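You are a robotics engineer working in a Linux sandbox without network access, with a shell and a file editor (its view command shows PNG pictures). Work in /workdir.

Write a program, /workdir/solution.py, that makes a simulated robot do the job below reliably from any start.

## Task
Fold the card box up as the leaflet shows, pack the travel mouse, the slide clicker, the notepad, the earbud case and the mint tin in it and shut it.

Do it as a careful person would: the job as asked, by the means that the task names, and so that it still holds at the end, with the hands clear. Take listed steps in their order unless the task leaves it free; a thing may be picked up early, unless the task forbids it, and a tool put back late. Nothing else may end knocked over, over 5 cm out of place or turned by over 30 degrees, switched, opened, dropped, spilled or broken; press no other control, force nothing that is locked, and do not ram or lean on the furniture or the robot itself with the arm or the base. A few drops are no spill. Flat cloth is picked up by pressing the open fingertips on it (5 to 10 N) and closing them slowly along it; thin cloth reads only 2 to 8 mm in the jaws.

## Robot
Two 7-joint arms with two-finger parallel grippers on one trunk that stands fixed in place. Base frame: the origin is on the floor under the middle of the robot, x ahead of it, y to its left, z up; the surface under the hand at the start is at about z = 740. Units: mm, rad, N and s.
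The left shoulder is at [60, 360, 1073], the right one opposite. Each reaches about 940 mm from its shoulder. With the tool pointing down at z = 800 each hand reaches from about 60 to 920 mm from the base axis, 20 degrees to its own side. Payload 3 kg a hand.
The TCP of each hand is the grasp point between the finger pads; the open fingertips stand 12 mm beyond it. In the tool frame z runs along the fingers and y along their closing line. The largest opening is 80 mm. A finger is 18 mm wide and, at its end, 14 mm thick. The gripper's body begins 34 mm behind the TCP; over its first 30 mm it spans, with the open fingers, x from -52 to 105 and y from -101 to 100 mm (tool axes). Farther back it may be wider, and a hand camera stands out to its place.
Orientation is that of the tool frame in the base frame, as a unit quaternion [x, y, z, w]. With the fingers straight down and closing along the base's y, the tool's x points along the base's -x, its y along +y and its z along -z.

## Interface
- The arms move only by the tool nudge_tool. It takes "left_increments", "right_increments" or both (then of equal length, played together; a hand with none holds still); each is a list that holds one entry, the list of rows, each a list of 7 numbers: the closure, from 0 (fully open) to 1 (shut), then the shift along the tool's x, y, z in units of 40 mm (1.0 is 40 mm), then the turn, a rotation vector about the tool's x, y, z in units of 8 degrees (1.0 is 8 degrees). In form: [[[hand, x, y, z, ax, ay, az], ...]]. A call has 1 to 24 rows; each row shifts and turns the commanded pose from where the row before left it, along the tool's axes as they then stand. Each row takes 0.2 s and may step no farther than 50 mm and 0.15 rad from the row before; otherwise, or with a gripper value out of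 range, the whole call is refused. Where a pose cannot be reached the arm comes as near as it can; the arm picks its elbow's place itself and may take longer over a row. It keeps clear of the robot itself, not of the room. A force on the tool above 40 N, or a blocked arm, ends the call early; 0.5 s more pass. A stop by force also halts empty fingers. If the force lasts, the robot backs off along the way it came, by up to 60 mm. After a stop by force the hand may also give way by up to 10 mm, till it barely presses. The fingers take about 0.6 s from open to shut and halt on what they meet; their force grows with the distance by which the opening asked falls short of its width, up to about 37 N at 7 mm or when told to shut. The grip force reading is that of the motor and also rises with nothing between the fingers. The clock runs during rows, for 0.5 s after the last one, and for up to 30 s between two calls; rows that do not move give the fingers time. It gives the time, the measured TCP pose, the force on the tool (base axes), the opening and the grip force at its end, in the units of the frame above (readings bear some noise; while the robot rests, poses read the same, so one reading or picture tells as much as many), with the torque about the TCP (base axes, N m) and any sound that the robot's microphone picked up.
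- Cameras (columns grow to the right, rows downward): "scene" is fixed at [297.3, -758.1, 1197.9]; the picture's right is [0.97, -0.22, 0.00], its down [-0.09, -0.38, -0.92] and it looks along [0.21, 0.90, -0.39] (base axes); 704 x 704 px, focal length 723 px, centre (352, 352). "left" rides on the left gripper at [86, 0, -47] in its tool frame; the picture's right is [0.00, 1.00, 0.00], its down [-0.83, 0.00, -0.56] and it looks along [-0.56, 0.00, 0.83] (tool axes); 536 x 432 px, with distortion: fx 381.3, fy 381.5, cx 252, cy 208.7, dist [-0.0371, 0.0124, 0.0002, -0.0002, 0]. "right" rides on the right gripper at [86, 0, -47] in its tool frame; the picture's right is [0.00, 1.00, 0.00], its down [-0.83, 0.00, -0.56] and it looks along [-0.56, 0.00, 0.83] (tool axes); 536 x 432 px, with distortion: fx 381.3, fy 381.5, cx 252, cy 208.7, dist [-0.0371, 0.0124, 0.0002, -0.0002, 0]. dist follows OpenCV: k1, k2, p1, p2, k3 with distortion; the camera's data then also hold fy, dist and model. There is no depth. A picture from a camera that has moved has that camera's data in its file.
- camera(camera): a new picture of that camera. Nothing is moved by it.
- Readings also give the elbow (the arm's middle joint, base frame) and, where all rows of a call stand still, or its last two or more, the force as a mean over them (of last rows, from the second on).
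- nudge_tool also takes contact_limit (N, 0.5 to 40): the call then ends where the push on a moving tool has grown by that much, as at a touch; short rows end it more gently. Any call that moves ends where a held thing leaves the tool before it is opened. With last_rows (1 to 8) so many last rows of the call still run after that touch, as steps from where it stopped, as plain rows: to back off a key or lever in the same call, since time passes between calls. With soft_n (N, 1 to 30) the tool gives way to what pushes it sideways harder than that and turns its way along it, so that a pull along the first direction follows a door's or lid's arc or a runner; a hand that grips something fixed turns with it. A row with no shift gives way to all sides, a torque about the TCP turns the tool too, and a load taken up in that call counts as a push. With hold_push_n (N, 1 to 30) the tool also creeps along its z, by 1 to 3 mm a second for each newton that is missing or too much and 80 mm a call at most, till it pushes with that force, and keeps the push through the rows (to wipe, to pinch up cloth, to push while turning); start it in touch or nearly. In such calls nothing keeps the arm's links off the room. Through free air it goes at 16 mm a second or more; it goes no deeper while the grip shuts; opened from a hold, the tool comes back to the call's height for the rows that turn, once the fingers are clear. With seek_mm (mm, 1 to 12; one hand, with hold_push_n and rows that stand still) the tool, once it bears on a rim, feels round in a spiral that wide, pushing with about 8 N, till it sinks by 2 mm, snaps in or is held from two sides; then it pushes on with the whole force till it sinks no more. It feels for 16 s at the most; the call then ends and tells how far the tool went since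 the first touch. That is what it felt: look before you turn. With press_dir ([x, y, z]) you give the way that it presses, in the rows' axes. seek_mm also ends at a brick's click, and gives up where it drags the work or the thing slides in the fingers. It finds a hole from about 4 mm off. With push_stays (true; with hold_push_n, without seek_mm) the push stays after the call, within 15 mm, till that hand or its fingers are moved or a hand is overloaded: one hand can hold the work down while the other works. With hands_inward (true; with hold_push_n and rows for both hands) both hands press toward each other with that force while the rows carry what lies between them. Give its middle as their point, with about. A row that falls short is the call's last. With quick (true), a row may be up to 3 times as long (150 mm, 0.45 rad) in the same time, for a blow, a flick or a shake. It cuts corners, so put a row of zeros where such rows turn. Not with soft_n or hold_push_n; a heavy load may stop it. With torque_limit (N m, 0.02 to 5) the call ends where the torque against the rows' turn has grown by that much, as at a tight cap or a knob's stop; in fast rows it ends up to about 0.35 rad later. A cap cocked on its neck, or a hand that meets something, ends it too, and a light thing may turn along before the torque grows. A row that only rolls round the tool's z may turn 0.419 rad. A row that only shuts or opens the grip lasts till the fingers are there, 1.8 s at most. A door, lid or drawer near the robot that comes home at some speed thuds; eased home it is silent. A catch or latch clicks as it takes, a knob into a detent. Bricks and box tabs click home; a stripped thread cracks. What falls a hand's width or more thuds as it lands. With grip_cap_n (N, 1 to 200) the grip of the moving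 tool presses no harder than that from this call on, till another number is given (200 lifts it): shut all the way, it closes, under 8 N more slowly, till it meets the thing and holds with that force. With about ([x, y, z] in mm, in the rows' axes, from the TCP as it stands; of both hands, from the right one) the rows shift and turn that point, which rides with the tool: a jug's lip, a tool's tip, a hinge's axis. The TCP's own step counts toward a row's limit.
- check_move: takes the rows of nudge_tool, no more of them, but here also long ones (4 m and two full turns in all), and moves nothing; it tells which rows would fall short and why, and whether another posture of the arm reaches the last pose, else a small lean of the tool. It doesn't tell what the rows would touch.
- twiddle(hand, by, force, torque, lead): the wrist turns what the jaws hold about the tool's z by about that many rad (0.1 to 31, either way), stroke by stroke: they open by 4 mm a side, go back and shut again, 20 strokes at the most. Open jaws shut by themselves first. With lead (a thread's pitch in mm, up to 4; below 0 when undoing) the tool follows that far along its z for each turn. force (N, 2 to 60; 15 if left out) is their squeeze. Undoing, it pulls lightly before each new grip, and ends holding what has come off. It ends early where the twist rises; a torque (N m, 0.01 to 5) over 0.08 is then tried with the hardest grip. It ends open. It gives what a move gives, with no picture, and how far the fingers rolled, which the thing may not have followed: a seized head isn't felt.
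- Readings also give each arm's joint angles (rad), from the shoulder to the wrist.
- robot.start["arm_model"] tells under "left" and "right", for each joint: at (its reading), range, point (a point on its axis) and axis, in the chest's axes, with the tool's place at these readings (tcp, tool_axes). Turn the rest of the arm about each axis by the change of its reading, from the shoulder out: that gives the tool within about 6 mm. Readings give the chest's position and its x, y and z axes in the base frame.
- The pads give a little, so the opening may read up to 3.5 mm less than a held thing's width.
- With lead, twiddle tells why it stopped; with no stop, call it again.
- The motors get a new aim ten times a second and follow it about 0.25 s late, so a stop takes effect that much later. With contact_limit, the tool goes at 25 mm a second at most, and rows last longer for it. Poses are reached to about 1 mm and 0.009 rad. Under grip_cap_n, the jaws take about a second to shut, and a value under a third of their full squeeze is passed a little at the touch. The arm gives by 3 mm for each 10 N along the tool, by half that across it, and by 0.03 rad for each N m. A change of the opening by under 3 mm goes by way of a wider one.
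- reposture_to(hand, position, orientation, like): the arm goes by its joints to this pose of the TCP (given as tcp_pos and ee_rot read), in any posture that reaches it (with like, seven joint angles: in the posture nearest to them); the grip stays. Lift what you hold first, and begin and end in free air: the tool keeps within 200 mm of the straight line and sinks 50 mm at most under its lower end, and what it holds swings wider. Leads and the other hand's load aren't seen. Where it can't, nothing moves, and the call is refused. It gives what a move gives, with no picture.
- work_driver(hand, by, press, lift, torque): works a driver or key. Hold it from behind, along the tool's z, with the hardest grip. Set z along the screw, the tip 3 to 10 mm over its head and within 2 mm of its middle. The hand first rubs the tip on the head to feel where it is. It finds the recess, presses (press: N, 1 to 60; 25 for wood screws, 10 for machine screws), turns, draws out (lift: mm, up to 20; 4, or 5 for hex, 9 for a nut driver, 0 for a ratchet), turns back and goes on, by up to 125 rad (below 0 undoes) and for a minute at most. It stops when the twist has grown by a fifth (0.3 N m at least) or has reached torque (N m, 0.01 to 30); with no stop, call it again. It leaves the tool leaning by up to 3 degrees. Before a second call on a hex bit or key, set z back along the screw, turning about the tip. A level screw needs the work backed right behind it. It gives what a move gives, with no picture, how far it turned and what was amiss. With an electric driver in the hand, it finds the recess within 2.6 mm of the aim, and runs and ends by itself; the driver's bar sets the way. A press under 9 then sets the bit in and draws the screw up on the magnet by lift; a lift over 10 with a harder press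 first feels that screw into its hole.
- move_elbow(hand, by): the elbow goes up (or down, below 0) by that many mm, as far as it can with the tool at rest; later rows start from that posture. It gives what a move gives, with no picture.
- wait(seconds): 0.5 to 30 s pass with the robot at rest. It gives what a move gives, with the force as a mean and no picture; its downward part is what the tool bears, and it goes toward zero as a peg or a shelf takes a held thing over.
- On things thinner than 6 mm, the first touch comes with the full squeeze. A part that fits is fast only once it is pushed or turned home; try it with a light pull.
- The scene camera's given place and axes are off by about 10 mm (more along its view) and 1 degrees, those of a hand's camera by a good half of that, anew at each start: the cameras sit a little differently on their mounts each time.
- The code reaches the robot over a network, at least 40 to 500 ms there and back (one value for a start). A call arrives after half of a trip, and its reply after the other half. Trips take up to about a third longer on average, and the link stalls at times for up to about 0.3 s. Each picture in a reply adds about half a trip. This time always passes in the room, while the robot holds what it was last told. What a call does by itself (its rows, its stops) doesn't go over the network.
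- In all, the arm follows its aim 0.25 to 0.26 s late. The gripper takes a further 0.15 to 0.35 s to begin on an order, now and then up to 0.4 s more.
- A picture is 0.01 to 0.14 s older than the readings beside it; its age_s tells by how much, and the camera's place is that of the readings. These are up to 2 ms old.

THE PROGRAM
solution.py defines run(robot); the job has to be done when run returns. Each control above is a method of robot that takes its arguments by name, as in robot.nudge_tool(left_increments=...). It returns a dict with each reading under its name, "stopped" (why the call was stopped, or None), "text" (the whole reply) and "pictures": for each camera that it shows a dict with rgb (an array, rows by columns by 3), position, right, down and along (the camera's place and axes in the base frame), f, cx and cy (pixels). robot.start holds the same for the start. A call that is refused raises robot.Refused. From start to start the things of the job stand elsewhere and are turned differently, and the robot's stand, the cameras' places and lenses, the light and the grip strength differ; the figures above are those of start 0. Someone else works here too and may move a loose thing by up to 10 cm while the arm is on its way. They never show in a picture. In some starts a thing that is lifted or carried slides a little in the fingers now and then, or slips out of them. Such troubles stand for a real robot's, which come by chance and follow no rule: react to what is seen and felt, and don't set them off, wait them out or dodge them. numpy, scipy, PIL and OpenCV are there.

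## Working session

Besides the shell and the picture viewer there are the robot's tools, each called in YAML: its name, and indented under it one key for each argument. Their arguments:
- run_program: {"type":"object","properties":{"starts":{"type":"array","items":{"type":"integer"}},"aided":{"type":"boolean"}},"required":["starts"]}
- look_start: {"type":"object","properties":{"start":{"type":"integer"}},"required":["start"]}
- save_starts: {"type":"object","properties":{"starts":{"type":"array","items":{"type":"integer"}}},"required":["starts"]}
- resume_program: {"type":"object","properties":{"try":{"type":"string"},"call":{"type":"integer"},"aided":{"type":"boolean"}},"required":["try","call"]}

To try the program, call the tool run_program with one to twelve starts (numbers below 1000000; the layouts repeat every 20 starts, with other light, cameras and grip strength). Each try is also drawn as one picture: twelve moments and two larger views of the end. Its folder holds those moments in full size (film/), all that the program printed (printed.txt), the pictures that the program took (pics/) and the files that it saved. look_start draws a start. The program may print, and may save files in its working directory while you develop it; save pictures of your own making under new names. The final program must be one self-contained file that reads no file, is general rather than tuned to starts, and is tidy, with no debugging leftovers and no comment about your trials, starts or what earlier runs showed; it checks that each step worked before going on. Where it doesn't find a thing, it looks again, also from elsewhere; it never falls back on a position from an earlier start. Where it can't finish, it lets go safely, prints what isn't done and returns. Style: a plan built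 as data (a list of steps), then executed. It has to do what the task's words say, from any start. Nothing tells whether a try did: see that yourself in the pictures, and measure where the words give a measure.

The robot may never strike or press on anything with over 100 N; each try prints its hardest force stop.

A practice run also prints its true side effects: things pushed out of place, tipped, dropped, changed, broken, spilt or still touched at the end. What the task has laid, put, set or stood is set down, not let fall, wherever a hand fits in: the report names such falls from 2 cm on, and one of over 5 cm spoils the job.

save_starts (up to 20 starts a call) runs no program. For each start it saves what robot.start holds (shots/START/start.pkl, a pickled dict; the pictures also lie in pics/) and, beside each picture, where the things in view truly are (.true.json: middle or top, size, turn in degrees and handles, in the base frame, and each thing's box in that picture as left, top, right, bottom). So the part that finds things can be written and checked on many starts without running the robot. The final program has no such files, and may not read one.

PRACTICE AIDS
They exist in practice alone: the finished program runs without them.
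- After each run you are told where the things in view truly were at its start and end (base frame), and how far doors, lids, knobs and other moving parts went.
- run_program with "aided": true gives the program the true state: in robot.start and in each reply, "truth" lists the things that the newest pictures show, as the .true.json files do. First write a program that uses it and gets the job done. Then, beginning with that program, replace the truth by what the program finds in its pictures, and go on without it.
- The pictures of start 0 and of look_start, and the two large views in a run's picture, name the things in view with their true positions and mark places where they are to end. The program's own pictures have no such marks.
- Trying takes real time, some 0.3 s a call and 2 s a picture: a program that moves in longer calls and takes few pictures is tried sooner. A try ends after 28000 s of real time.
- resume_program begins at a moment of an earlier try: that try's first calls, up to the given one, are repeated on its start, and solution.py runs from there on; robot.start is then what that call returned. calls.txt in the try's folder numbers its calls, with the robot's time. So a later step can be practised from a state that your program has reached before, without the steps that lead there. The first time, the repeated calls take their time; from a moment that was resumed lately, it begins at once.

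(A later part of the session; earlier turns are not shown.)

```bash
cd /workdir; cat src/e_pack.py; cat dev/tail.py; cat dev/build.py; cat dev/vis.py; cat dev/sheet.py
```

```text
# ---------------------------------------------------------------- packing

GRIP_HEIGHT = 19.5              # of the TCP over what the thing rests on
CARRY_HEIGHT = 84.0             # over the table: the thing just clears the walls
ROOM = 8.0                      # more clearance than this is no better


def aloft(job, pose):
    return Pose(vec(*pose.p[:2], job.table + CARRY_HEIGHT), pose.R)


def footprint(solid):
    """Points round the thing, level with the fingers."""
    face = solid.faces(solid.frame.point(1e4 * UP))[0]
    return solid.frame.point(resample(face, 5)[0] * (1, 1, 0) + 16 * UP)


def surroundings(job, name):
    """Points on all that the hand must keep clear of when it handles this thing."""
    points = [footprint(solid) for other, solid in job.things.items() if other != name]
    points += [footprint(roll) + UP * height for roll in job.rolls for height in range(-150, 151, 25)]
    points.append(job.leaflet.point([LEAFLET * (u, v, u) for u, v in product(np.linspace(0, 1, 18), np.linspace(-0.5, 0.5, 24))]))
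    for frame, face in zip(job.box.parts(job.box.state)[1:], job.box.faces(job.box.frame.point(25 * UP))[1:]):
        edge = frame.point(resample(face, 6)[0])
        points.append(np.c_[edge[:, :2], np.minimum(edge[:, 2], job.table + 44)])
    return np.concatenate(points)


def clearance(points, pose, blocks):
    """The least distance from the points to blocks at this pose; below 0 where they overlap."""
    local = Frame(pose.p, pose.R).local(points[np.linalg.norm(points[:, :2] - pose.p[:2], axis=1) < 140])
    beyond = np.abs(local[:, None] - blocks.mean(1)) - (blocks[:, 1] - blocks[:, 0]) / 2
    distances = np.linalg.norm(np.maximum(beyond, 0), axis=2) + np.minimum(beyond.max(2), 0)
    return min(distances.min(initial=np.inf), 2 * ROOM)


def hand_room(arm, points, pose):
    return clearance(points, pose, hand_blocks(pose.gap)) if abs(arm.twist(pose)) < 152 else -np.inf


def thing_room(points, solid, frame):
    """The clearance round the thing if it lay at this frame."""
    x, y, _ = solid.extent / 2 - 0.15 * solid.radii
    return clearance(points, Pose(frame.origin, frame.axes), np.array([((-x, -y, -20), (x, y, 70))]))


def best_grasp(arm, points, solid, frame):
    """The clearance of the best grasp on the thing at this frame, and that grasp."""
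    width, length, _ = solid.extent
    options = []
    for heading, along, spare in product(range(90, 450, 90 if width == length else 180), (0, -0.1, 0.1), (20, 10)):
        axes = downward(heading)
        pose = frame.pose(axes[:, 0] * along * length + UP * GRIP_HEIGHT, axes, min(width + spare, OPEN))
        room = hand_room(arm, points, pose)
        options.append((min(room, ROOM) - 15 * abs(along) + spare / 10 - abs(arm.twist(pose)) / 200, room, pose))
    return max(options, key=lambda option: option[0])[1:]


def draw_clear(job, name):
    """Slide a thing that the jaws cannot get round to a freer place, with the fingertips on its top."""
    arm, solid, points = job.right, job.things[name], surroundings(job, name)
    frame, options = solid.frame, []
    for distance, bearing in product((25, 45, 65, 90, 120), range(0, 360, 20)):
        move = distance * vec(cosd(bearing), sind(bearing))
        path = [Frame(frame.origin + move * share, frame.axes) for share in (0.2, 0.4, 0.6, 0.8, 1)]
        passage = min(thing_room(points, solid, on_way) for on_way in path)
        if passage > -2 and job.edge.local(path[-1].origin)[0] > 50:
            room = best_grasp(arm, points, solid, path[-1])[0]
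            options.append((min(room, 1.5 * ROOM) + min(passage, ROOM) - distance / 30, move))
    if not options:
        raise Hitch(f'there is no room round the {name}')
    move = max(options, key=lambda option: option[0])[1]
    tops = [frame.pose(vec(0, along * solid.extent[1], solid.extent[2] + TIP), downward(heading), 0)
            for along in (0, -0.15, 0.15) for heading in range(0, 360, 15)]
    top = max(tops, key=lambda top: min(hand_room(arm, points, top._replace(p=top.p + move * share)) for share in (0, 0.5, 1)))
    if hand_room(arm, points, top) < 0:
        raise Hitch(f'the hand cannot get at the {name}')
    arm.travel(top._replace(p=top.p + 15 * UP))
    if not arm.shift(-20 * UP, step=2, contact_limit=3):
        raise Hitch(f'the fingertips have not met the {name}')
    arm.press(6, 3)
    arm.shift(move, step=8, rest=1)
    arm.shift(50 * UP)
    solid.state[:2] += move[:2]


def see_thing(job, name, view):
    """Find the thing in this view, at or near the place where it was; tell whether it is there."""
    solid = job.things[name]
    before = solid.state.copy()
    for widely in (False, True):
        if widely and solid.spot([view], [before], 120, lambda place: job.is_free(name, place)) < 0.6:
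            break
        solid.state[3] = job.table + CARD * job.is_in_box(solid.frame.origin)
        if solid.settle(view) > 0.6:
            return True
        solid.state = before.copy()
    solid.state = before
    return False


def pick_up(job, name):
    """Hover over the thing, make sure of its place, grip it and lift it; returns the grasp in the thing's frame."""
    arm, solid = job.right, job.things[name]
    for _ in range(6):
        room, grasp = best_grasp(arm, surroundings(job, name), solid, solid.frame)
        if room < 3 - 3 * job.is_in_box(grasp.p):
            draw_clear(job, name)
            continue
        planned = solid.frame
        arm.travel(aloft(job, grasp)._replace(gap=grasp.gap))
        if not see_thing(job, name, job.view(arm)):
            job.see_things(name)
        elif np.abs(planned.local(solid.frame.point(solid.points)) - solid.points).max() < 6:
            break
    else:
        raise Hitch(f'the {name} was not within the grasp')
    hold = planned.local_pose(grasp)
    grasp = solid.frame.pose(*hold[:2], grasp.gap)
    arm.go(grasp._replace(p=grasp.p + 35 * UP), rest=1)
    if arm.go(grasp, step=5, contact_limit=5) and arm.pos[2] > grasp.p[2] + 3:
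        raise Hitch(f'the hand has met something on its way to the {name}')
    arm.grip(0, grip_cap_n=20)
    check_grip(job, name)
    arm.go(aloft(job, arm.aim), step=15)
    check_grip(job, name)
    return hold


def check_grip(job, name):
    if not -7 < job.right.gap - THINGS[name].extent[0] < 3:
        job.things[name].state[:2] = job.right.pos[:2]
        raise Hitch(f'the {name} is not in the jaws')


def best_spot(job, name, hold, place, heading, push):
    """The hand's pose that sets the thing down at or near its place in the box, with the most room to spare."""
    solid, points, options = job.things[name], surroundings(job, name), []
    for flip, x, y in product((0, 180), range(-9, 10, 3), range(-9, 10, 3)):
        frame = Frame(*job.box.frame.pose(vec(*place, CARD) + (x, y, 0), downward(heading + flip) @ hold.R.T)[:2])
        pose = frame.pose(*hold[:2], solid.extent[0] + 5)
        pushed = Frame(frame.origin + job.box.frame.axes @ vec(*push) * 0.8, frame.axes)
        room = min(hand_room(job.right, points, pose) + 3, thing_room(points, solid, frame), thing_room(points, solid, pushed), ROOM - 2)
        options.append((room - np.hypot(x, y) / 5 - abs(job.right.twist(pose) - job.right.twist(job.right.aim)) / 200, pose))
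    return max(options, key=lambda option: option[0])[1]


def carry_low(job, name, goal):
    """Take the held thing to a pose at the same height, turning it where there is room; else go over the top."""
    arm, points = job.right, surroundings(job, name)
    start = arm.aim
    h0, h1 = (arm.middle_heading(pose.p) + arm.twist(pose) for pose in (start, goal))
    for window in ((0, 0.8), (0.35, 0.8), (0.6, 0.8)):
        way = [Pose(start.p + (goal.p - start.p) * u, downward(np.interp(u, window, (h0, h1)))) for u in np.linspace(0, 1, 21)[1:]]
        rooms = [clearance(points, pose, hand_blocks(arm.gap)) for pose in (start, *way)]
        if min(rooms) >= min(rooms[0] - 1, ROOM):
            arm.go(*way)
            return
    arm.travel(goal)


def lower(arm, pose):
    """Lower the held thing till it bears; tell whether the hand came down to about this pose."""
    if not arm.go(Pose(pose.p + 18 * UP, pose.R), step=6, contact_limit=5):
        arm.go(Pose(pose.p - 4 * UP, pose.R), step=3, contact_limit=3)
    return arm.pos[2] < pose.p[2] + 14


def leave(arm, gap):
    arm.grip(gap, rest=1, grip_cap_n=200)
    arm.shift(65 * UP, step=15)


def look_into_box(job):
    view = job.see_box(arm=job.right)
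    return [name for name in job.things if job.is_in_box(job.things[name].frame.origin) and see_thing(job, name, view)]


def push_along(job, name, goal):
    """Push a thing over the floor of the box to this place, with the fingertips."""
    arm, solid, frame = job.right, job.things[name], job.box.frame
    start = frame.local(solid.frame.origin)
    axis = np.argmax(np.abs(goal - start[:2]))
    way = np.eye(3)[axis] * np.sign(goal[axis] - start[axis])
    behind = start - way * (solid.extent[0] / 2 + FINGER) + UP * GRIP_HEIGHT
    pose = frame.pose(behind - 6 * way, downward(90 * axis), 6)
    arm.travel(pose._replace(p=pose.p + 45 * UP))
    if arm.go(pose, step=5, contact_limit=4):
        raise Hitch(f'the fingertips do not fit in beside the {name}')
    arm.go(frame.pose(behind + way * abs(goal[axis] - start[axis]), downward(90 * axis)), step=4, contact_limit=6)
    arm.shift(-4 * frame.axes @ way)
    arm.shift(65 * UP, step=15)
    solid.state[:2] = frame.point(start + way * abs(goal[axis] - start[axis]))[:2]


def pack(job, name, place, heading, push=(0, 0)):
    """Set a thing down at a place in the box, with the hand at that heading, and push it on to make room for the next."""
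    arm = job.right
    job.park(job.left)
    hold = pick_up(job, name)
    solid = job.things[name]
    origin = solid.frame.pose(*hold[:2], solid.extent[0] + 10)
    pose = best_spot(job, name, hold, place, heading, push)
    carry_low(job, name, aloft(job, pose))
    check_grip(job, name)
    if not lower(arm, pose):
        arm.go(aloft(job, pose), step=15)
        carry_low(job, name, aloft(job, origin))
        lower(arm, origin)
        leave(arm, origin.gap)
        raise Hitch(f'the {name} does not go down into its place')
    check_grip(job, name)
    leave(arm, pose.gap)
    turned = pose.R @ hold.R.T
    solid.state[:] = *(pose.p - turned @ hold.p)[:2], np.degrees(np.arctan2(turned[1, 0], turned[0, 0])), job.table + CARD
    if name not in look_into_box(job):
        raise Hitch(f'the {name} is not seen in the box')
    if np.abs(job.box.frame.local(solid.frame.origin)[:2] - place).max() > 14:
        raise Hitch(f'the {name} is not in its place')
    if any(push):
        push_along(job, name, np.add(place, push))
        if name not in look_into_box(job):
            raise Hitch(f'the {name} is not seen in the box')
    job.packed.append(name)


# ======== DEV
import pickle, base64, time, traceback
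np.set_printoptions(precision=1, suppress=True, linewidth=220)
_print=print
def print(*a,**k):
    with open('dev.txt','a') as f: _print(*a,file=f,**k)
TN={n:'card box '+n.replace('near','left').replace('far','right').replace('wing','lid wing') for n in FOLD}
AB={n:''.join(w[0] for w in n.split()).replace('fw','FW' if n=='front wall' else 'fw') for n in FOLD}
def _dump(o):
    if isinstance(o,(Lens,Frame,Shape)): return ('@',type(o).__name__,_dump(o.__dict__))
    if isinstance(o,dict): return {k:_dump(v) for k,v in o.items()}
    if type(o) is list: return [_dump(v) for v in o]
    return o
def _load(o):
    if type(o) is tuple and len(o)==3 and isinstance(o[0],str) and o[0]=='@':
        x=object.__new__(globals()[o[1]]); x.__dict__.update(_load(o[2])); return x
    if isinstance(o,dict): return {k:_load(v) for k,v in o.items()}
    if type(o) is list: return [_load(v) for v in o]
    return o
class D: A={}; T={}; n=CFG.get('call',0); shots=[]; states={}; step=-1; job=None; line=''; k=0; fits=[]; hit=[]
def _note(r):
    for t in r.get('truth') or []: D.T[t['name']]=t
def _state(job): return pickle.loads(pickle.dumps(dict(job=_dump({k:v for k,v in job.__dict__.items() if k not in ('rig','left','right','blank_views')}),aims=[tuple(a.aim) for a in (job.left,job.right)],call=D.n,T=dict(D.T))))
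def angles(changed=False):
    A={n:D.T[t]['now'] for n,t in TN.items() if t in D.T}; old=D.A; D.A={n:a if abs(a-old.get(n,0))>1.5 else old.get(n,0) for n,a in A.items()}
    return ' '.join('%s%.0f'%(AB[n],a) for n,a in A.items() if abs(a-old.get(n,0)*changed)>1.5)
def where(): 
    f=[x for x in traceback.extract_stack() if x.name not in ('_call','call','play','go','shift','grip','where','travel','press','_fit','fit_box')]
    return '%s:%d'%(f[-1].name,f[-1].lineno)
def tr(tag=''):
    job=D.job; b=D.T.get('card box'); F=job.box.frame; f=lambda v:','.join('%.0f'%x for x in v)
    print('    .',D.n,tag,*(['box',f([*F.local(np.array(b['centre'])),b['yaw']-job.box.state[2],b['tilt']])] if b else []),angles(True),*['%s(%s F%s g%.0f)'%(a.side[0].upper(),f(F.local(a.pos)),f(F.axes.T@a.force),a.gap) for a in (job.left,job.right) if a.pos[2]<job.table+200])
_call0=Rig.call
def _call(s,control,**k):
    D.n+=1
    try: r=_call0(s,control,**k)
    except Hitch as e: print('   !',D.n,where(),str(e)[:150]); raise
    _note(r); t=r['text']
    if control!='camera': open('log.txt','a').write('%d %d %.0f %s %s | %s | %s\n'%(D.step,D.n,s.last['t'],control[:6],where(),*(' '.join([str(a.pos.round().tolist()),str(a.reading('joint angles').round(1).tolist()),'F'+str(a.force.round().tolist()),'g%.1f'%a.gap]).replace('.0,',',').replace('.0]',']').replace(', ',',') for a in (s.left,s.right))))
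    x=re.findall(r'out of reach.*?(\(row.*)',t)+re.findall('heard: .*',t)
    if (r['stopped'] and not ('contact_limit' in k and 'changed by' in r['stopped'])) or x: print('   !',D.n,where(),(r['stopped'] or '')[11:75],*[y[:90] for y in x])
    if D.step in CFG.get('trace',()) and control=='nudge_tool' and min(a.pos[2] for a in (s.left,s.right) if a.side+'_increments' in k)<D.job.table+CFG.get('below',110): tr(where())
    return r
Rig.call=_call
_view0=Job.view
def _view(s,arm):
    v=_view0(s,arm); pic=dict(v.camera); pic['png']=cv2.imencode('.png',pic.pop('rgb'))[1]
    D.shots.append(dict(tag='%d/%d %s'%(D.step,D.n,arm.side[0]),side=arm.side,pic=pic,hands=[(a.pos,a.ori,a.gap) for a in (arm,s.other(arm))],truth=dict(D.T),state=_state(s)['job'])); return v
Job.view=_view
_sfit0=Shape.fit
def _sfit(s,*a,**k):
    f=_sfit0(s,*a,**k)
    if isinstance(s,Box): D.fit=f; D.fits.append(f.share)
    return f
Shape.fit=_sfit
_fit0=Job.fit_box
def _fit(s,view,panel=None):
    before=s.box.state.copy(); D.fits=[]; ok=_fit0(s,view,panel); b=D.T.get('card box'); st=s.box.state; sh=[f for f in D.fits]
    err=st[:3]-[*b['centre'][:2],b['yaw']] if b else np.zeros(3); n=panel
    print('  see#%d'%(len(D.shots)-1),'' if ok else 'FAILED',*['%.2f'%x for x in sh],'moved',(st[:3]-before[:3]).round().astype(int),*(['ERR',err] if np.abs(err).max()>2 else []),*(['%s=%.0f'%(AB[n],s.box[n]),'(%.0f)'%D.T[TN[n]]['now'] if TN[n] in D.T else ''] if n else []),'|',angles(True)); return ok
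Job.fit_box=_fit
_st0=see_thing
def see_thing(job,name,view):
    s=job.things[name]; b=s.state.copy(); ok=_st0(job,name,view); t=D.T.get(name); inb=job.is_in_box(s.frame.origin)
    if not ok or name not in job.packed or t and np.abs(s.state[:2]-t['centre'][:2]).max()>3:
        print('  thing#%d'%(len(D.shots)-1),name,'' if ok else 'FAILED','%.2f'%D.share,'moved',(s.state-b)[:3],*(['err',s.state[:2]-t['centre'][:2],'tilt',t['tilt'],'z',t['centre'][2]] if t else []),*(['in box',job.box.frame.local(s.frame.origin)[:2]] if inb else []))
    return ok
_se0=Solid.settle
def _se(s,*a,**k): D.share=_se0(s,*a,**k); return D.share
Solid.settle=_se
_dc0=draw_clear
def draw_clear(job,name):
    b=job.things[name].state.copy(); _dc0(job,name); print('  drawn clear',name,(job.things[name].state-b)[:2])
_at0=attempt
class Done(BaseException): pass
def attempt(job,step):
    k=PLAN.index(step); D.step=k
    if not job.hitches: D.states[k]=_state(job)
    if k>CFG.get('last',99): raise Done
    print(k,step.title,'call',D.n,'t=%.0f'%job.rig.last['t'],*(['box',job.box.state[:3].round().astype(int)] if job.box else []))
    try: _at0(job,step)
    except Hitch as e:
        D.hit.append(k); print('HITCH',D.n,[(f.name,f.lineno) for f in traceback.extract_tb(e.__traceback__)][2:5]); job.box and tr()
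        if not CFG.get('retry',1): print(e); raise Done
        raise
    except Exception: _print('BUG',traceback.format_exc()[-700:]); raise Done
    if k==0: print('  table %.1f edge %.1f'%(job.table,job.edge.origin[0]),job.edge.axes[1,0].round(3),'leaf',job.leaflet.origin[:2],'rolls',len(job.rolls),'fit %.2f'%D.fit.share,'things err',max([np.abs(s.state[:2]-D.T[n]['centre'][:2]).max().round(1) for n,s in job.things.items() if n in D.T]+[0]))
def run(robot):
    job=D.job=Job(robot); _note(robot.start); t0=time.time()
    if CFG.get('state'):
        st=pickle.loads(base64.b64decode(CFG['state'])); job.__dict__.update(_load(st['job'])); D.T={**st['T'],**D.T}
        job.left.aim,job.right.aim=(Pose(*a) for a in st['aims'])
    try:
        if 'extra' in globals(): extra(job)
        else:
            undone=execute(job,CFG.get('first',0)); clear_hands(job); print('UNDONE',[s.title for s in undone[:1]]); D.line='UNDONE %s'%[s.title for s in undone[:1]]
    except Done: pass
    except Exception: _print(traceback.format_exc()[-700:])
    print('end t=%.0f real %.0f table %.1f'%(job.rig.last['t'],time.time()-t0,job.table),angles())
    _print(D.line,'step',D.step,'hitches',D.hit)
    pickle.dump(D.shots,open('shots.pkl','wb')); pickle.dump(D.states,open('states.pkl','wb'))
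"""build.py [final] [from=RUN:STEP] [last=N] [trace=1,2] [retry=1] [skip=..] [extra=file]"""
import sys,glob,pickle,base64
src=''.join(open(f).read() for f in sorted(glob.glob('/workdir/src/*.py')))
a=dict(x.split('=') if '=' in x else (x,1) for x in sys.argv[1:]); cfg={}
if 'final' not in a:
    if 'from' in a:
        r,k=a['from'].split(':'); d=sorted(glob.glob('/workdir/runs/%s*'%r))[-1]; st=pickle.load(open(d+'/states.pkl','rb'))[int(k)]
        cfg.update(state=base64.b64encode(pickle.dumps(st)).decode(),first=int(k),call=st['call']); print('resume',d.split('/')[-1],'call',st['call'])
    for k in ('last','retry','below','first'):
        if k in a: cfg[k]=int(a[k])
    for k in ('trace','skip'):
        if k in a: cfg[k]=[int(x) for x in a[k].split(',')]
    src+='\nCFG=%r\n'%cfg+open('/workdir/dev/tail.py').read()
    if 'extra' in a: src+=open(a['extra']).read()
compile(src,'solution.py','exec'); open('/workdir/solution.py','w').write(src)
import sys,glob,time,pickle; sys.path.insert(0,'/workdir/dev')
import sheet as sh
exec(''.join(open(f).read() for f in sorted(glob.glob('/workdir/src/*.py'))))
CFG={}; exec(open('/workdir/dev/tail.py').read().split('class D:')[0])
def shots(run):
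    S=sh.load(sorted(glob.glob('/workdir/runs/%s*'%run))[-1]+'/shots.pkl')
    for s in S:
        s['job']=_load(s['state']); ln=s['job']['lenses'][s['side']]
        s['v']=View(s['pic'],ln,*(Pose(*h) for h in s['hands']))
    return S
def true_box(s):
    T=s['truth']; b=Box(*T['card box']['centre'][:2],740); b.state[2]=T['card box']['yaw']
    for n,t in TN.items():
        if t in T: b[n]=T[t]['now']
    return b
def draw(v,shapes,reach=3,gain=1.3):
    im=np.clip(v.camera['rgb']*gain*(0.6+0.4*v.free[...,None]),0,255).astype(np.uint8)
    for s in shapes:
        _,_,uv,_=s.rim(v); _,_,e,n,ok=s.match(v,reach)
        for p,q,k,m in zip(uv,e,ok,n):
            cv2.circle(im,tuple(int(round(a)) for a in p),0,(0,255,0) if k and abs((p-q)@m)<2 else (255,0,0),-1)
    return im
import sys,pickle,cv2,numpy as np
from PIL import Image
def load(path):
    S=pickle.load(open(path,'rb'))
    for s in S: s['pic']['rgb']=cv2.imdecode(s['pic']['png'],1)
    return S
def sheet(ims,out,cols=3,scale=1,labels=None):
    ims=[cv2.resize(i,None,fx=scale,fy=scale,interpolation=cv2.INTER_AREA if scale<1 else cv2.INTER_CUBIC) for i in ims]
    h,w=ims[0].shape[:2]; rows=(len(ims)+cols-1)//cols; W=np.zeros((rows*h,cols*w,3),np.uint8)
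    for k,i in enumerate(ims):
        if labels: i=cv2.putText(i.copy(),labels[k],(4,14),0,.45,(255,255,0),1)
        W[k//cols*h:k//cols*h+h,k%cols*w:k%cols*w+w]=i
    Image.fromarray(W).save(out)
if __name__=='__main__':
    S=load(sys.argv[1]); a,b=int(sys.argv[2]),int(sys.argv[3]); sc=float(sys.argv[4]) if len(sys.argv)>4 else 1
    sheet([s['pic']['rgb'] for s in S[a:b]],'pics/t.png',int(3/sc),sc,['%d %s'%(a+k,s['tag']) for k,s in enumerate(S[a:b])])
```

```bash
cd /workdir; ls runs | tail -20; nproc; ls runs/064_start11; grep -n "22 shut" -A22 runs/064_start11/printed.txt | cut -c1-220 | head -50; grep -E "^22 " runs/064_start11/log.txt | head -14 | cut -c1-220
```

```text
056_start10
057_start10
058_start10
059_start10
060_start10
061_start10
062_start10
063_start10
064_start0
064_start1
064_start11
064_start12
064_start14
064_start16
064_start19
064_start2
064_start3
064_start5
064_start6
064_start9
2
calls.txt
film
film.png
log.txt
pics
printed.txt
shots.pkl
solution.py
states.pkl
83:22 shut the lid call 497 t=1087 box [511   8   0]
84-  see#51  0.91 0.58 0.91 0.55 0.53 0.76 0.75 moved [ 0 -1  0] bw=39 (36) | 
85-   ! 510 shut_lid:1275 row 3 (left hand): the force on the tool passed its limit at 45 
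86-HITCH 510 [('shut_lid', 1275), ('go', 210), ('play', 167)]
87-    . 510  box -6,-2,2,-1,0 wt80 iw99 bw90 l41 fbe90 fw78 L(10,68,94 F0,1,4 g79) R(1,-101,43 F1,-2,-2 g80)
88-shut the lid: stopped in row 3 (left hand): the force on the tool passed its limit at 45 N (the readings are from after the stop); the commanded pose is now the measured one
89-  see#52  0.89 0.73 0.90 0.89 0.63 0.67 0.65 moved [-7 -5 -2] l=15 (20) | bw45 l20 nbe89 fbe85
90:22 shut the lid call 517 t=1135 box [505   2  -2]
91-  see#53  0.85 0.55 0.84 0.76 0.51 0.71 0.70 moved [1 0 0] bw=47 (45) | nbe86
92-   ! 528 shut_lid:1275 row 3 (left hand): the force on the tool passed its limit at 46 
93-HITCH 528 [('shut_lid', 1275), ('go', 210), ('play', 167)]
94-    . 528  box -6,-3,1,0,0 bw90 l41 fbe90 fw76 L(9,68,93 F2,1,3 g80) R(-1,-102,42 F-1,-3,1 g80)
95-shut the lid: stopped in row 3 (left hand): the force on the tool passed its limit at 46 N (the readings are from after the stop); the commanded pose is now the measured one
96-  see#54  0.90 0.90 0.90 0.90 0.65 0.64 0.63 moved [-7 -5 -1] l=17 (20) | bw45 l20 nbe89 fbe85
97:22 shut the lid call 535 t=1183 box [499  -3  -3]
98-  see#55  0.90 0.58 0.90 0.75 0.20 0.73 0.72 moved [1 1 0] bw=48 (45) | nbe86
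99-   ! 545 shut_lid:1275 row 3 (left hand): the force on the tool passed its limit at 46 
100-HITCH 545 [('shut_lid', 1275), ('go', 210), ('play', 167)]
101-    . 545  box -7,-4,1,0,0 bw90 l41 fbe90 L(8,67,93 F2,1,4 g80) R(-2,-102,42 F-0,-4,1 g80)
102-shut the lid: stopped in row 3 (left hand): the force on the tool passed its limit at 46 N (the readings are from after the stop); the commanded pose is now the measured one
103-  see#56  0.92 0.81 0.92 0.92 0.62 0.69 0.73 moved [-7 -5 -1] l=16 (21) | bw45 l21 nbe89 fbe85
104:22 shut the lid call 553 t=1230 box [493  -7  -4]
105-  see#57  0.87 0.57 0.87 0.77 0.51 0.72 0.72 moved [0 0 0] bw=48 (45) | nbe86
106-   ! 563 shut_lid:1275 row 3 (left hand): the force on the tool passed its limit at 48 
107-HITCH 563 [('shut_lid', 1275), ('go', 210), ('play', 167)]
108-    . 563  box -7,-3,1,-0,0 wt78 iw102 bw90 l42 fbe90 fw74 L(5,66,94 F2,4,1 g80) R(-0,-102,44 F-2,-4,1 g80)
109-shut the lid: stopped in row 3 (left hand): the force on the tool passed its limit at 48 N (the readings are from after the stop); the commanded pose is now the measured one
110-  see#58  0.91 0.85 0.91 0.91 0.64 0.68 0.66 moved [-7 -3 -1] l=17 (21) | bw45 l21 nbe89 fbe85
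111:22 shut the lid call 572 t=1279 box [486  -9  -5]
112-  see#59  0.88 0.67 0.79 0.78 0.09 0.69 0.68 moved [0 0 0] bw=47 (45) | nbe86
113-   ! 582 shut_lid:1275 row 3 (left hand): the force on the tool passed its limit at 48 
114-HITCH 582 [('shut_lid', 1275), ('go', 210), ('play', 167)]
115-    . 582  box -8,-2,1,-0,0 bw90 l42 fbe90 L(8,67,94 F2,3,2 g79) R(-1,-101,43 F-2,-4,2 g80)
116-shut the lid: stopped in row 3 (left hand): the force on the tool passed its limit at 48 N (the readings are from after the stop); the commanded pose is now the measured one
117-UNDONE ['shut the lid']
118-end t=1319 real 1299 table 740.2 FW90 wt76 iw102 bw78 l30 lf49 ns89 nfe90 nbe89 nw87 fs88 ffe90 fbe89 fw74
22 498 1090 nudge_ park:730 | [424,521,1012] [-0.4,-0.4,-0,2.6,-0,0.9,-0.4] F[0,-0,-0] g79.5 | [400,-271,1020] [-0,-0.6,0.3,2.7,0.2,1,0.1] F[1,-0,0] g80.1
22 499 1091 repost straighten:252 | [424,522,1012] [-0.4,-0.4,-0,2.6,-0,0.9,-0.4] F[0,-2,-1] g79.5 | [400,-271,1020] [0.2,-0.6,0,2.7,0,0.9,0.2] F[0,-1,0] g80.1
22 500 1094 nudge_ view_from:739 | [536,68,1026] [0.1,0.4,0.4,1.7,0.1,1.6,0.5] F[0,0,0] g79.5 | [399,-271,1020] [0.2,-0.6,0,2.7,0,0.9,0.2] F[-1,-0,1] g80.1
22 501 1095 repost straighten:252 | [536,68,1027] [0.1,0.4,0.5,1.7,0.1,1.6,0.5] F[0,0,-1] g79.5 | [400,-271,1020] [0.2,-0.6,0,2.7,0,0.9,0.2] F[-0,-0,0] g80.1
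22 503 1099 nudge_ shut_lid:1268 | [514,368,836] [-0.5,0.4,0.1,2.3,1,1.2,0.4] F[1,0,0] g79.5 | [399,-271,1020] [0.2,-0.6,0,2.7,0,0.9,0.2] F[1,0,-1] g80.1
22 504 1104 nudge_ shut_lid:1269 | [514,367,836] [-0.5,0.4,0.1,2.3,1,1.2,0.5] F[0,0,1] g79.5 | [510,-122,784] [0.2,0.5,0.1,2.3,1.6,0.9,0.4] F[-0,-1,-0] g80.1
22 505 1105 nudge_ shut_lid:1270 | [514,367,836] [-0.5,0.4,0.1,2.3,1,1.2,0.5] F[0,-1,-0] g79.5 | [512,-90,784] [0.2,0.5,0.2,2.3,1.6,0.8,0.4] F[0,-0,0] g80.1
22 506 1107 nudge_ shut_lid:1271 | [515,266,828] [-0.4,0.4,0.2,2.4,1.2,1,0.4] F[-0,1,0] g79.5 | [512,-91,784] [0.2,0.5,0.2,2.3,1.6,0.8,0.4] F[0,0,0] g80.1
22 507 1111 nudge_ shut_lid:1272 | [514,92,889] [-0.1,0.3,0.4,2.4,1.5,0.9,0.6] F[0,1,-0] g79.5 | [512,-91,784] [0.2,0.5,0.2,2.3,1.6,0.8,0.4] F[1,-0,-0] g80.1
22 508 1113 nudge_ shut_lid:1273 | [514,56,853] [-0,0.4,0.5,2.3,1.4,0.6,0.7] F[-0,0,0] g79.4 | [512,-91,784] [0.2,0.5,0.2,2.3,1.6,0.8,0.4] F[1,-1,1] g80.1
22 509 1116 nudge_ shut_lid:1274 | [520,74,831] [0,0.4,0.5,2.3,1.3,0.4,0.1] F[8,4,15] g80.0 | [511,-92,784] [0.2,0.5,0.2,2.3,1.6,0.8,0.4] F[-2,-5,1] g80.1
22 510 1117 nudge_ shut_lid:1275 | [523,75,834] [0.1,0.4,0.4,2.3,1.2,0.4,0.2] F[0,1,4] g79.4 | [512,-94,783] [0.2,0.5,0.2,2.3,1.6,0.8,0.4] F[1,-2,-2] g80.1
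22 511 1119 nudge_ clear_hands:1574 | [522,74,834] [0.1,0.4,0.4,2.3,1.2,0.4,0.3] F[-0,1,2] g79.5 | [512,-132,812] [0.1,0.4,0.1,2.3,1.5,0.9,0.5] F[-0,-0,0] g80.1
22 512 1121 nudge_ clear_hands:1574 | [518,101,875] [0.1,0.3,0.4,2.4,1.1,0.5,0.3] F[-1,0,0] g79.6 | [512,-132,812] [0.1,0.4,0.1,2.3,1.5,0.9,0.5] F[1,-0,-1] g80.1
```

```bash
cd /workdir; for s in 3 6 9 19; do echo == $s; grep -E "^1 " runs/064_start$s/log.txt | grep -E "slide_blank|carry" | head -12 | cut -c1-200; head -14 runs/064_start$s/printed.txt | cut -c1-200; done
```

```text
== 3
1 32 55 nudge_ slide_blank:948 | [439,301,778] [0,0.3,0.1,2.7,-0.2,0.1,-0.9] F[1,-0,0] g79.6 | [400,-271,1021] [0.3,-0.6,-0,2.7,-0,0.9,0.3] F[-1,-1,0] g80.1
1 33 61 nudge_ slide_blank:948 | [439,302,777] [-0,0.3,0.1,2.7,-0.2,0.1,-0.9] F[0,0,0] g79.6 | [560,18,778] [0.6,0.7,0.1,1.9,-0.1,0.6,-1.3] F[0,0,1] g80.1
1 34 62 nudge_ slide_blank:949 | [441,300,762] [0,0.3,0.1,2.7,-0.2,0.1,-0.8] F[-0,0,0] g79.6 | [562,15,762] [0.6,0.7,0.1,1.9,-0.1,0.6,-1.3] F[-1,-1,0] g80.1
1 35 64 nudge_ slide_blank:950 | [442,299,755] [0,0.4,0.1,2.7,-0.2,0.1,-0.8] F[-5,2,19] g79.6 | [566,16,755] [0.6,0.7,0.1,1.9,-0.1,0.5,-1.3] F[-4,-3,12] g79.6
1 36 66 nudge_ carry:902 | [443,300,756] [0,0.4,0.1,2.7,-0.2,0.1,-0.8] F[-1,0,0] g79.6 | [564,15,755] [0.6,0.7,0.1,1.9,-0.1,0.5,-1.3] F[0,0,0] g80.0
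1 46 89 nudge_ slide_blank:948 | [441,303,781] [0.1,0.3,0,2.7,-0.1,0.1,-1] F[-1,0,0] g79.6 | [399,-268,1021] [0.3,-0.6,-0,2.7,-0,0.9,0.3] F[0,0,-0] g80.0
1 47 94 nudge_ slide_blank:948 | [441,303,781] [0.1,0.3,0,2.7,-0.1,0.1,-1] F[-0,0,-0] g79.6 | [559,15,777] [0.6,0.7,0.1,1.9,-0.1,0.6,-1.3] F[0,1,-1] g80.0
1 48 95 nudge_ slide_blank:949 | [442,300,762] [0.1,0.3,0,2.7,-0.1,0.1,-1] F[0,-1,0] g79.6 | [561,16,763] [0.6,0.7,0.1,1.9,-0.1,0.5,-1.3] F[-0,-0,-0] g80.0
1 49 97 nudge_ slide_blank:950 | [443,300,755] [0.1,0.4,0,2.7,-0.1,0.1,-1] F[-6,4,22] g79.8 | [561,16,755] [0.6,0.7,0.1,1.9,-0.1,0.5,-1.3] F[-4,-3,9] g80.0
1 50 99 nudge_ carry:902 | [446,303,756] [0.1,0.4,0,2.7,-0.1,0.1,-1] F[-0,0,0] g79.9 | [548,13,756] [0.6,0.7,0.1,1.9,-0.1,0.5,-1.2] F[-0,-1,0] g80.0
1 61 123 nudge_ slide_blank:948 | [445,305,778] [0,0.3,0.1,2.7,-0.2,0.1,-1] F[1,0,1] g79.9 | [401,-271,1017] [0.3,-0.5,-0,2.8,-0,0.9,0.3] F[-1,1,-0] g80.0
1 62 128 nudge_ slide_blank:948 | [445,305,778] [0,0.3,0.1,2.7,-0.2,0.1,-1] F[-1,0,0] g79.9 | [550,14,778] [0.6,0.7,0.1,1.9,-0.1,0.5,-1.2] F[-0,0,1] g80.0
0 look over the table call 0 t=0
  table 740.1 edge 349.0 -0.0 leaf [742.6 136. ] rolls 3 fit 0.97 things err 1.3
1 raise the near side call 27 t=45 box [519 117  23]
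  see#12  0.98 moved [0 0 0] | 
   ! 36 carry:902 row 3 (left hand): the force on the tool passed its limit at 40 
HITCH 36 [('lift_near_side', 1043), ('slide_blank', 959), ('carry', 902)]
    . 36  box 57,1,1,22,0  L(-18,183,15 F-1,0,0 g80) R(103,-102,15 F0,0,0 g80)
raise the near side: stopped in row 3 (left hand): the force on the tool passed its limit at 40 N (the readings are from after the stop); the commanded pose is now the measured one
  see#13  0.10 0.11 0.11 0.13 0.96 0.96 0.92 0.65 moved [57  0 23] ns=-1 (0) | 
1 raise the near side call 43 t=83 box [518 117  23]
  see#14  0.98 moved [0 0 0] | 
   ! 50 carry:902 row 4 (left hand): the force on the tool passed its limit at 40 
HITCH 50 [('lift_near_side', 1043), ('slide_blank', 959), ('carry', 902)]
    . 50  box 52,-0,2,20,0  L(-15,186,15 F-0,0,0 g80) R(86,-104,15 F-0,-1,0 g80)
== 6
1 146 251 nudge_ slide_blank:948 | [486,386,778] [0,0.3,-0.1,2.6,0.1,0.2,-1.8] F[-1,0,-0] g79.9 | [399,-271,1021] [0.2,-0.6,0.1,2.7,0.1,1,0.2] F[-1,1,0] g80.1
1 147 255 nudge_ slide_blank:948 | [486,385,778] [0,0.3,-0.1,2.6,0.1,0.2,-1.8] F[-0,0,-1] g79.9 | [460,80,780] [0.6,0.6,0.2,2,-0.3,0.5,-0.5] F[-0,0,-0] g80.1
1 148 256 nudge_ slide_blank:949 | [487,387,761] [0,0.4,-0,2.6,0.1,0.2,-1.8] F[1,-0,0] g79.9 | [459,78,760] [0.6,0.7,0.2,2,-0.3,0.5,-0.4] F[-0,0,0] g80.1
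1 149 259 nudge_ slide_blank:950 | [487,386,755] [-0,0.4,-0,2.6,0.1,0.1,-1.8] F[-5,-1,20] g79.8 | [459,78,755] [0.6,0.7,0.2,2,-0.3,0.5,-0.4] F[-4,-6,21] g80.1
1 150 260 nudge_ carry:902 | [488,388,755] [-0,0.4,-0,2.6,0.1,0.2,-1.8] F[1,2,3] g79.9 | [459,79,755] [0.6,0.7,0.2,2,-0.3,0.5,-0.4] F[0,-1,2] g80.0
1 161 283 nudge_ slide_blank:948 | [487,389,778] [-0.1,0.3,0,2.6,-0,0.2,-1.7] F[-0,0,0] g79.9 | [400,-270,1022] [0.1,-0.6,0.1,2.7,0.1,1,0.2] F[-0,-1,-0] g80.1
1 162 288 nudge_ slide_blank:948 | [487,389,778] [-0.1,0.3,0,2.6,-0,0.2,-1.7] F[-0,0,0] g79.9 | [457,81,778] [0.6,0.6,0.3,2,-0.3,0.5,-0.4] F[-0,0,0] g80.1
1 163 288 nudge_ slide_blank:949 | [487,389,763] [-0.1,0.4,0,2.6,-0,0.2,-1.7] F[0,0,1] g79.9 | [458,82,763] [0.6,0.7,0.2,2,-0.3,0.5,-0.4] F[-0,1,-1] g80.1
1 164 291 nudge_ slide_blank:950 | [487,389,755] [-0.1,0.4,0,2.6,-0,0.2,-1.7] F[-6,-1,15] g80.0 | [459,81,755] [0.6,0.7,0.2,2,-0.3,0.5,-0.4] F[-4,-4,12] g80.1
1 165 293 nudge_ carry:902 | [481,404,755] [-0.1,0.4,0,2.6,-0,0.1,-1.8] F[2,-3,14] g79.7 | [453,96,755] [0.6,0.7,0.2,2,-0.3,0.5,-0.4] F[1,-6,12] g79.7
1 166 296 nudge_ carry:902 | [403,408,756] [-0.1,0.3,0,2.8,-0,-0,-1.7] F[-0,0,2] g79.8 | [394,98,756] [0.7,0.6,0.2,2.1,-0.4,0.4,-0.3] F[0,0,0] g80.2
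1 177 321 nudge_ slide_blank:948 | [428,405,778] [0.3,0.3,-0.3,2.7,0.6,0.2,-2.2] F[0,0,0] g79.8 | [402,-270,1020] [0.1,-0.6,0.1,2.7,0.1,0.9,0.2] F[-2,0,0] g80.2
0 look over the table call 0 t=0
HITCH 37 [('survey', 864), ('see_things', 810)]
    . 37  box -0,0,2,0,0 
look over the table: not found: earbud case
0 look over the table call 38 t=61 box [469 188  -5]
HITCH 73 [('survey', 864), ('see_things', 810)]
    . 73  box -0,0,2,0,0 
look over the table: not found: earbud case
0 look over the table call 74 t=122 box [469 188  -5]
HITCH 109 [('survey', 864), ('see_things', 810)]
    . 109  box -0,0,1,0,0 
look over the table: not found: earbud case
0 look over the table call 110 t=185 box [469 188  -5]
  table 738.9 edge 247.0 -0.005 leaf [622.2 202. ] rolls 3 fit 0.99 things err 5.1
== 9
1 32 53 nudge_ slide_blank:948 | [409,406,782] [0,0.2,-0.1,2.8,0.2,0.1,-1.3] F[-0,1,1] g80.1 | [401,-273,1022] [0.2,-0.6,0.1,2.7,0,1,0.2] F[0,-0,0] g79.7
1 33 58 nudge_ slide_blank:948 | [410,406,781] [0,0.2,-0.1,2.8,0.2,0.1,-1.3] F[-0,1,1] g80.1 | [568,138,780] [0.6,0.9,0.3,1.5,-0.3,0.8,-1.2] F[1,0,-0] g79.7
1 34 60 nudge_ slide_blank:949 | [412,406,762] [-0,0.3,-0,2.8,0.2,0,-1.4] F[0,-0,1] g80.1 | [565,137,762] [0.6,0.9,0.3,1.5,-0.3,0.8,-1.1] F[0,-0,-0] g79.7
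1 35 62 nudge_ slide_blank:950 | [412,406,755] [-0.1,0.3,0,2.8,0.2,0,-1.4] F[-5,0,22] g80.0 | [564,137,756] [0.6,1,0.3,1.5,-0.3,0.7,-1.1] F[-1,-3,12] g79.7
1 36 64 nudge_ carry:902 | [414,408,756] [-0.1,0.3,-0,2.8,0.2,0,-1.4] F[0,-0,1] g80.1 | [561,135,755] [0.6,0.9,0.2,1.5,-0.3,0.7,-1.1] F[0,0,1] g79.6
1 45 82 nudge_ slide_blank:948 | [412,409,776] [-0,0.2,-0.1,2.8,0.2,0.1,-1.3] F[0,-0,-0] g80.1 | [400,-268,1020] [0.2,-0.6,0.1,2.7,0.1,0.9,0.2] F[-1,-0,0] g79.7
1 46 88 nudge_ slide_blank:948 | [411,409,776] [-0,0.2,-0.1,2.8,0.2,0.1,-1.3] F[-0,-0,-1] g80.1 | [563,136,778] [0.6,0.9,0.3,1.5,-0.3,0.8,-1.1] F[-1,-0,1] g79.7
1 47 88 nudge_ slide_blank:949 | [413,408,764] [-0.1,0.3,-0,2.8,0.2,0,-1.3] F[0,-0,-0] g80.1 | [560,136,764] [0.6,0.9,0.3,1.5,-0.3,0.8,-1.1] F[1,-0,1] g79.7
1 48 91 nudge_ slide_blank:950 | [413,408,755] [-0.1,0.3,-0,2.8,0.2,0,-1.4] F[-3,-2,17] g80.1 | [560,136,755] [0.6,0.9,0.3,1.5,-0.3,0.7,-1.1] F[-4,-3,11] g79.6
1 49 92 nudge_ carry:902 | [415,410,756] [-0.1,0.3,-0,2.8,0.2,0,-1.4] F[0,0,0] g80.1 | [556,133,755] [0.6,0.9,0.2,1.5,-0.3,0.7,-1.1] F[-1,1,0] g79.7
1 58 112 nudge_ slide_blank:948 | [413,409,776] [-0.1,0.2,-0,2.8,0.1,0.1,-1.3] F[-1,-1,2] g80.1 | [399,-270,1020] [0.2,-0.6,0.1,2.8,0.1,0.9,0.2] F[-0,-0,1] g79.7
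1 59 117 nudge_ slide_blank:948 | [414,409,776] [-0.1,0.2,-0,2.8,0.1,0.1,-1.3] F[0,0,-1] g80.1 | [558,134,777] [0.6,0.9,0.3,1.5,-0.3,0.8,-1.1] F[0,1,0] g79.7
0 look over the table call 0 t=0
  table 741.2 edge 351.0 -0.0 leaf [727.3 192. ] rolls 3 fit 0.93 things err 2.3
1 raise the near side call 27 t=43 box [511 232  30]
  see#11  0.96 moved [0 1 0] | 
   ! 36 carry:902 row 3 (left hand): the force on the tool passed its limit at 40 
HITCH 36 [('lift_near_side', 1043), ('slide_blank', 959), ('carry', 902)]
    . 36  box 45,-1,2,29,0  L(-50,176,15 F0,-0,1 g80) R(98,-98,15 F0,0,1 g80)
raise the near side: stopped in row 3 (left hand): the force on the tool passed its limit at 40 N (the readings are from after the stop); the commanded pose is now the measured one
  see#12  0.10 0.10 0.09 0.08 0.91 0.91 0.91 0.61 moved [45  0 29] ns=0 (0) | 
1 raise the near side call 42 t=77 box [508 232  29]
  see#13  0.94 moved [0 0 0] | 
   ! 49 carry:902 row 3 (left hand): the force on the tool passed its limit at 40 
HITCH 49 [('lift_near_side', 1043), ('slide_blank', 959), ('carry', 902)]
    . 49  box 43,-1,2,27,0  L(-48,177,15 F0,0,0 g80) R(93,-99,15 F-1,1,0 g80)
== 19
1 32 52 nudge_ slide_blank:948 | [472,422,775] [-0.1,0.3,-0.1,2.6,0.1,0.2,-1.3] F[0,0,0] g80.0 | [401,-270,1020] [0.2,-0.6,0.1,2.8,0,0.9,0.2] F[0,0,1] g80.1
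1 33 57 nudge_ slide_blank:948 | [472,422,775] [-0.1,0.3,-0.1,2.6,0.1,0.2,-1.3] F[1,-0,-0] g80.0 | [604,145,775] [0.6,1,0.3,1.3,-0.3,0.9,-1.1] F[-0,-0,0] g80.1
1 34 58 nudge_ slide_blank:949 | [473,423,761] [-0.1,0.4,-0,2.6,0.1,0.1,-1.3] F[-1,0,0] g80.0 | [606,144,762] [0.6,1.1,0.3,1.3,-0.3,0.9,-1.1] F[-0,0,0] g80.1
1 35 61 nudge_ slide_blank:950 | [473,424,755] [-0.1,0.4,-0,2.6,0.1,0.1,-1.3] F[-4,0,16] g80.0 | [607,144,755] [0.6,1.1,0.3,1.2,-0.3,0.9,-1.1] F[-4,-4,10] g80.0
1 36 63 nudge_ carry:902 | [487,436,756] [-0.2,0.4,-0,2.6,0,0.2,-1.5] F[0,0,1] g80.0 | [575,138,756] [0.6,1,0.2,1.4,-0.3,0.8,-0.9] F[-0,0,0] g80.1
1 46 85 nudge_ slide_blank:948 | [481,434,779] [-0.1,0.3,-0.1,2.6,0.1,0.2,-1.5] F[-0,-1,1] g80.0 | [400,-270,1020] [0.2,-0.6,0.1,2.8,0,0.9,0.2] F[-0,-0,0] g80.1
1 47 90 nudge_ slide_blank:948 | [482,433,778] [-0.1,0.3,-0.1,2.6,0.1,0.2,-1.5] F[1,1,1] g80.0 | [581,144,779] [0.6,1,0.2,1.4,-0.3,0.8,-1] F[-0,1,-0] g80.1
1 48 91 nudge_ slide_blank:949 | [480,434,761] [-0.1,0.4,-0,2.6,0.1,0.2,-1.5] F[-0,0,0] g80.0 | [583,141,763] [0.6,1,0.2,1.4,-0.3,0.8,-1] F[0,-0,0] g80.1
1 49 94 nudge_ slide_blank:950 | [480,434,755] [-0.1,0.4,-0,2.6,0.1,0.1,-1.5] F[-4,-0,18] g80.0 | [582,141,755] [0.6,1,0.2,1.4,-0.3,0.8,-1] F[-1,-2,12] g79.7
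1 50 95 nudge_ carry:902 | [485,437,755] [-0.1,0.4,-0,2.6,0.1,0.2,-1.5] F[-2,-0,5] g80.3 | [575,138,755] [0.6,1,0.2,1.4,-0.3,0.8,-0.9] F[1,-0,1] g79.9
1 59 116 nudge_ slide_blank:948 | [483,436,779] [-0.2,0.3,0,2.6,-0,0.2,-1.4] F[1,0,1] g80.3 | [400,-270,1020] [0.2,-0.6,0.1,2.8,0.1,0.9,0.2] F[-0,-1,-0] g79.9
1 60 120 nudge_ slide_blank:948 | [482,436,779] [-0.2,0.3,0,2.6,-0,0.2,-1.4] F[0,0,-0] g80.3 | [575,140,777] [0.6,0.9,0.2,1.4,-0.3,0.8,-0.9] F[-0,0,1] g79.9
0 look over the table call 0 t=0
  table 739.6 edge 399.0 -0.005 leaf [775.9 246. ] rolls 3 fit 0.92 things err 2.2
1 raise the near side call 28 t=43 box [559 244  26]
  see#11  0.92 moved [0 0 0] | 
   ! 36 carry:902 row 7 (left hand): the force on the tool passed its limit at 40 
HITCH 36 [('lift_near_side', 1043), ('slide_blank', 959), ('carry', 902)]
    . 36  box 34,1,1,19,0  L(-26,192,15 F0,0,1 g80) R(63,-106,15 F-0,0,0 g80)
raise the near side: stopped in row 7 (left hand): the force on the tool passed its limit at 40 N (the readings are from after the stop); the commanded pose is now the measured one
  see#12  0.11 0.10 0.10 0.11 0.90 0.90 0.87 0.73 moved [34  2 19] ns=-1 (0) | 
1 raise the near side call 43 t=79 box [546 246  19]
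  see#13  0.91 moved [0 0 0] | 
   ! 50 carry:902 row 4 (left hand): the force on the tool passed its limit at 40 
HITCH 50 [('lift_near_side', 1043), ('slide_blank', 959), ('carry', 902)]
    . 50  box 31,-0,2,17,0  L(-28,192,15 F-2,-0,5 g80) R(63,-107,15 F1,-0,1 g80)
```

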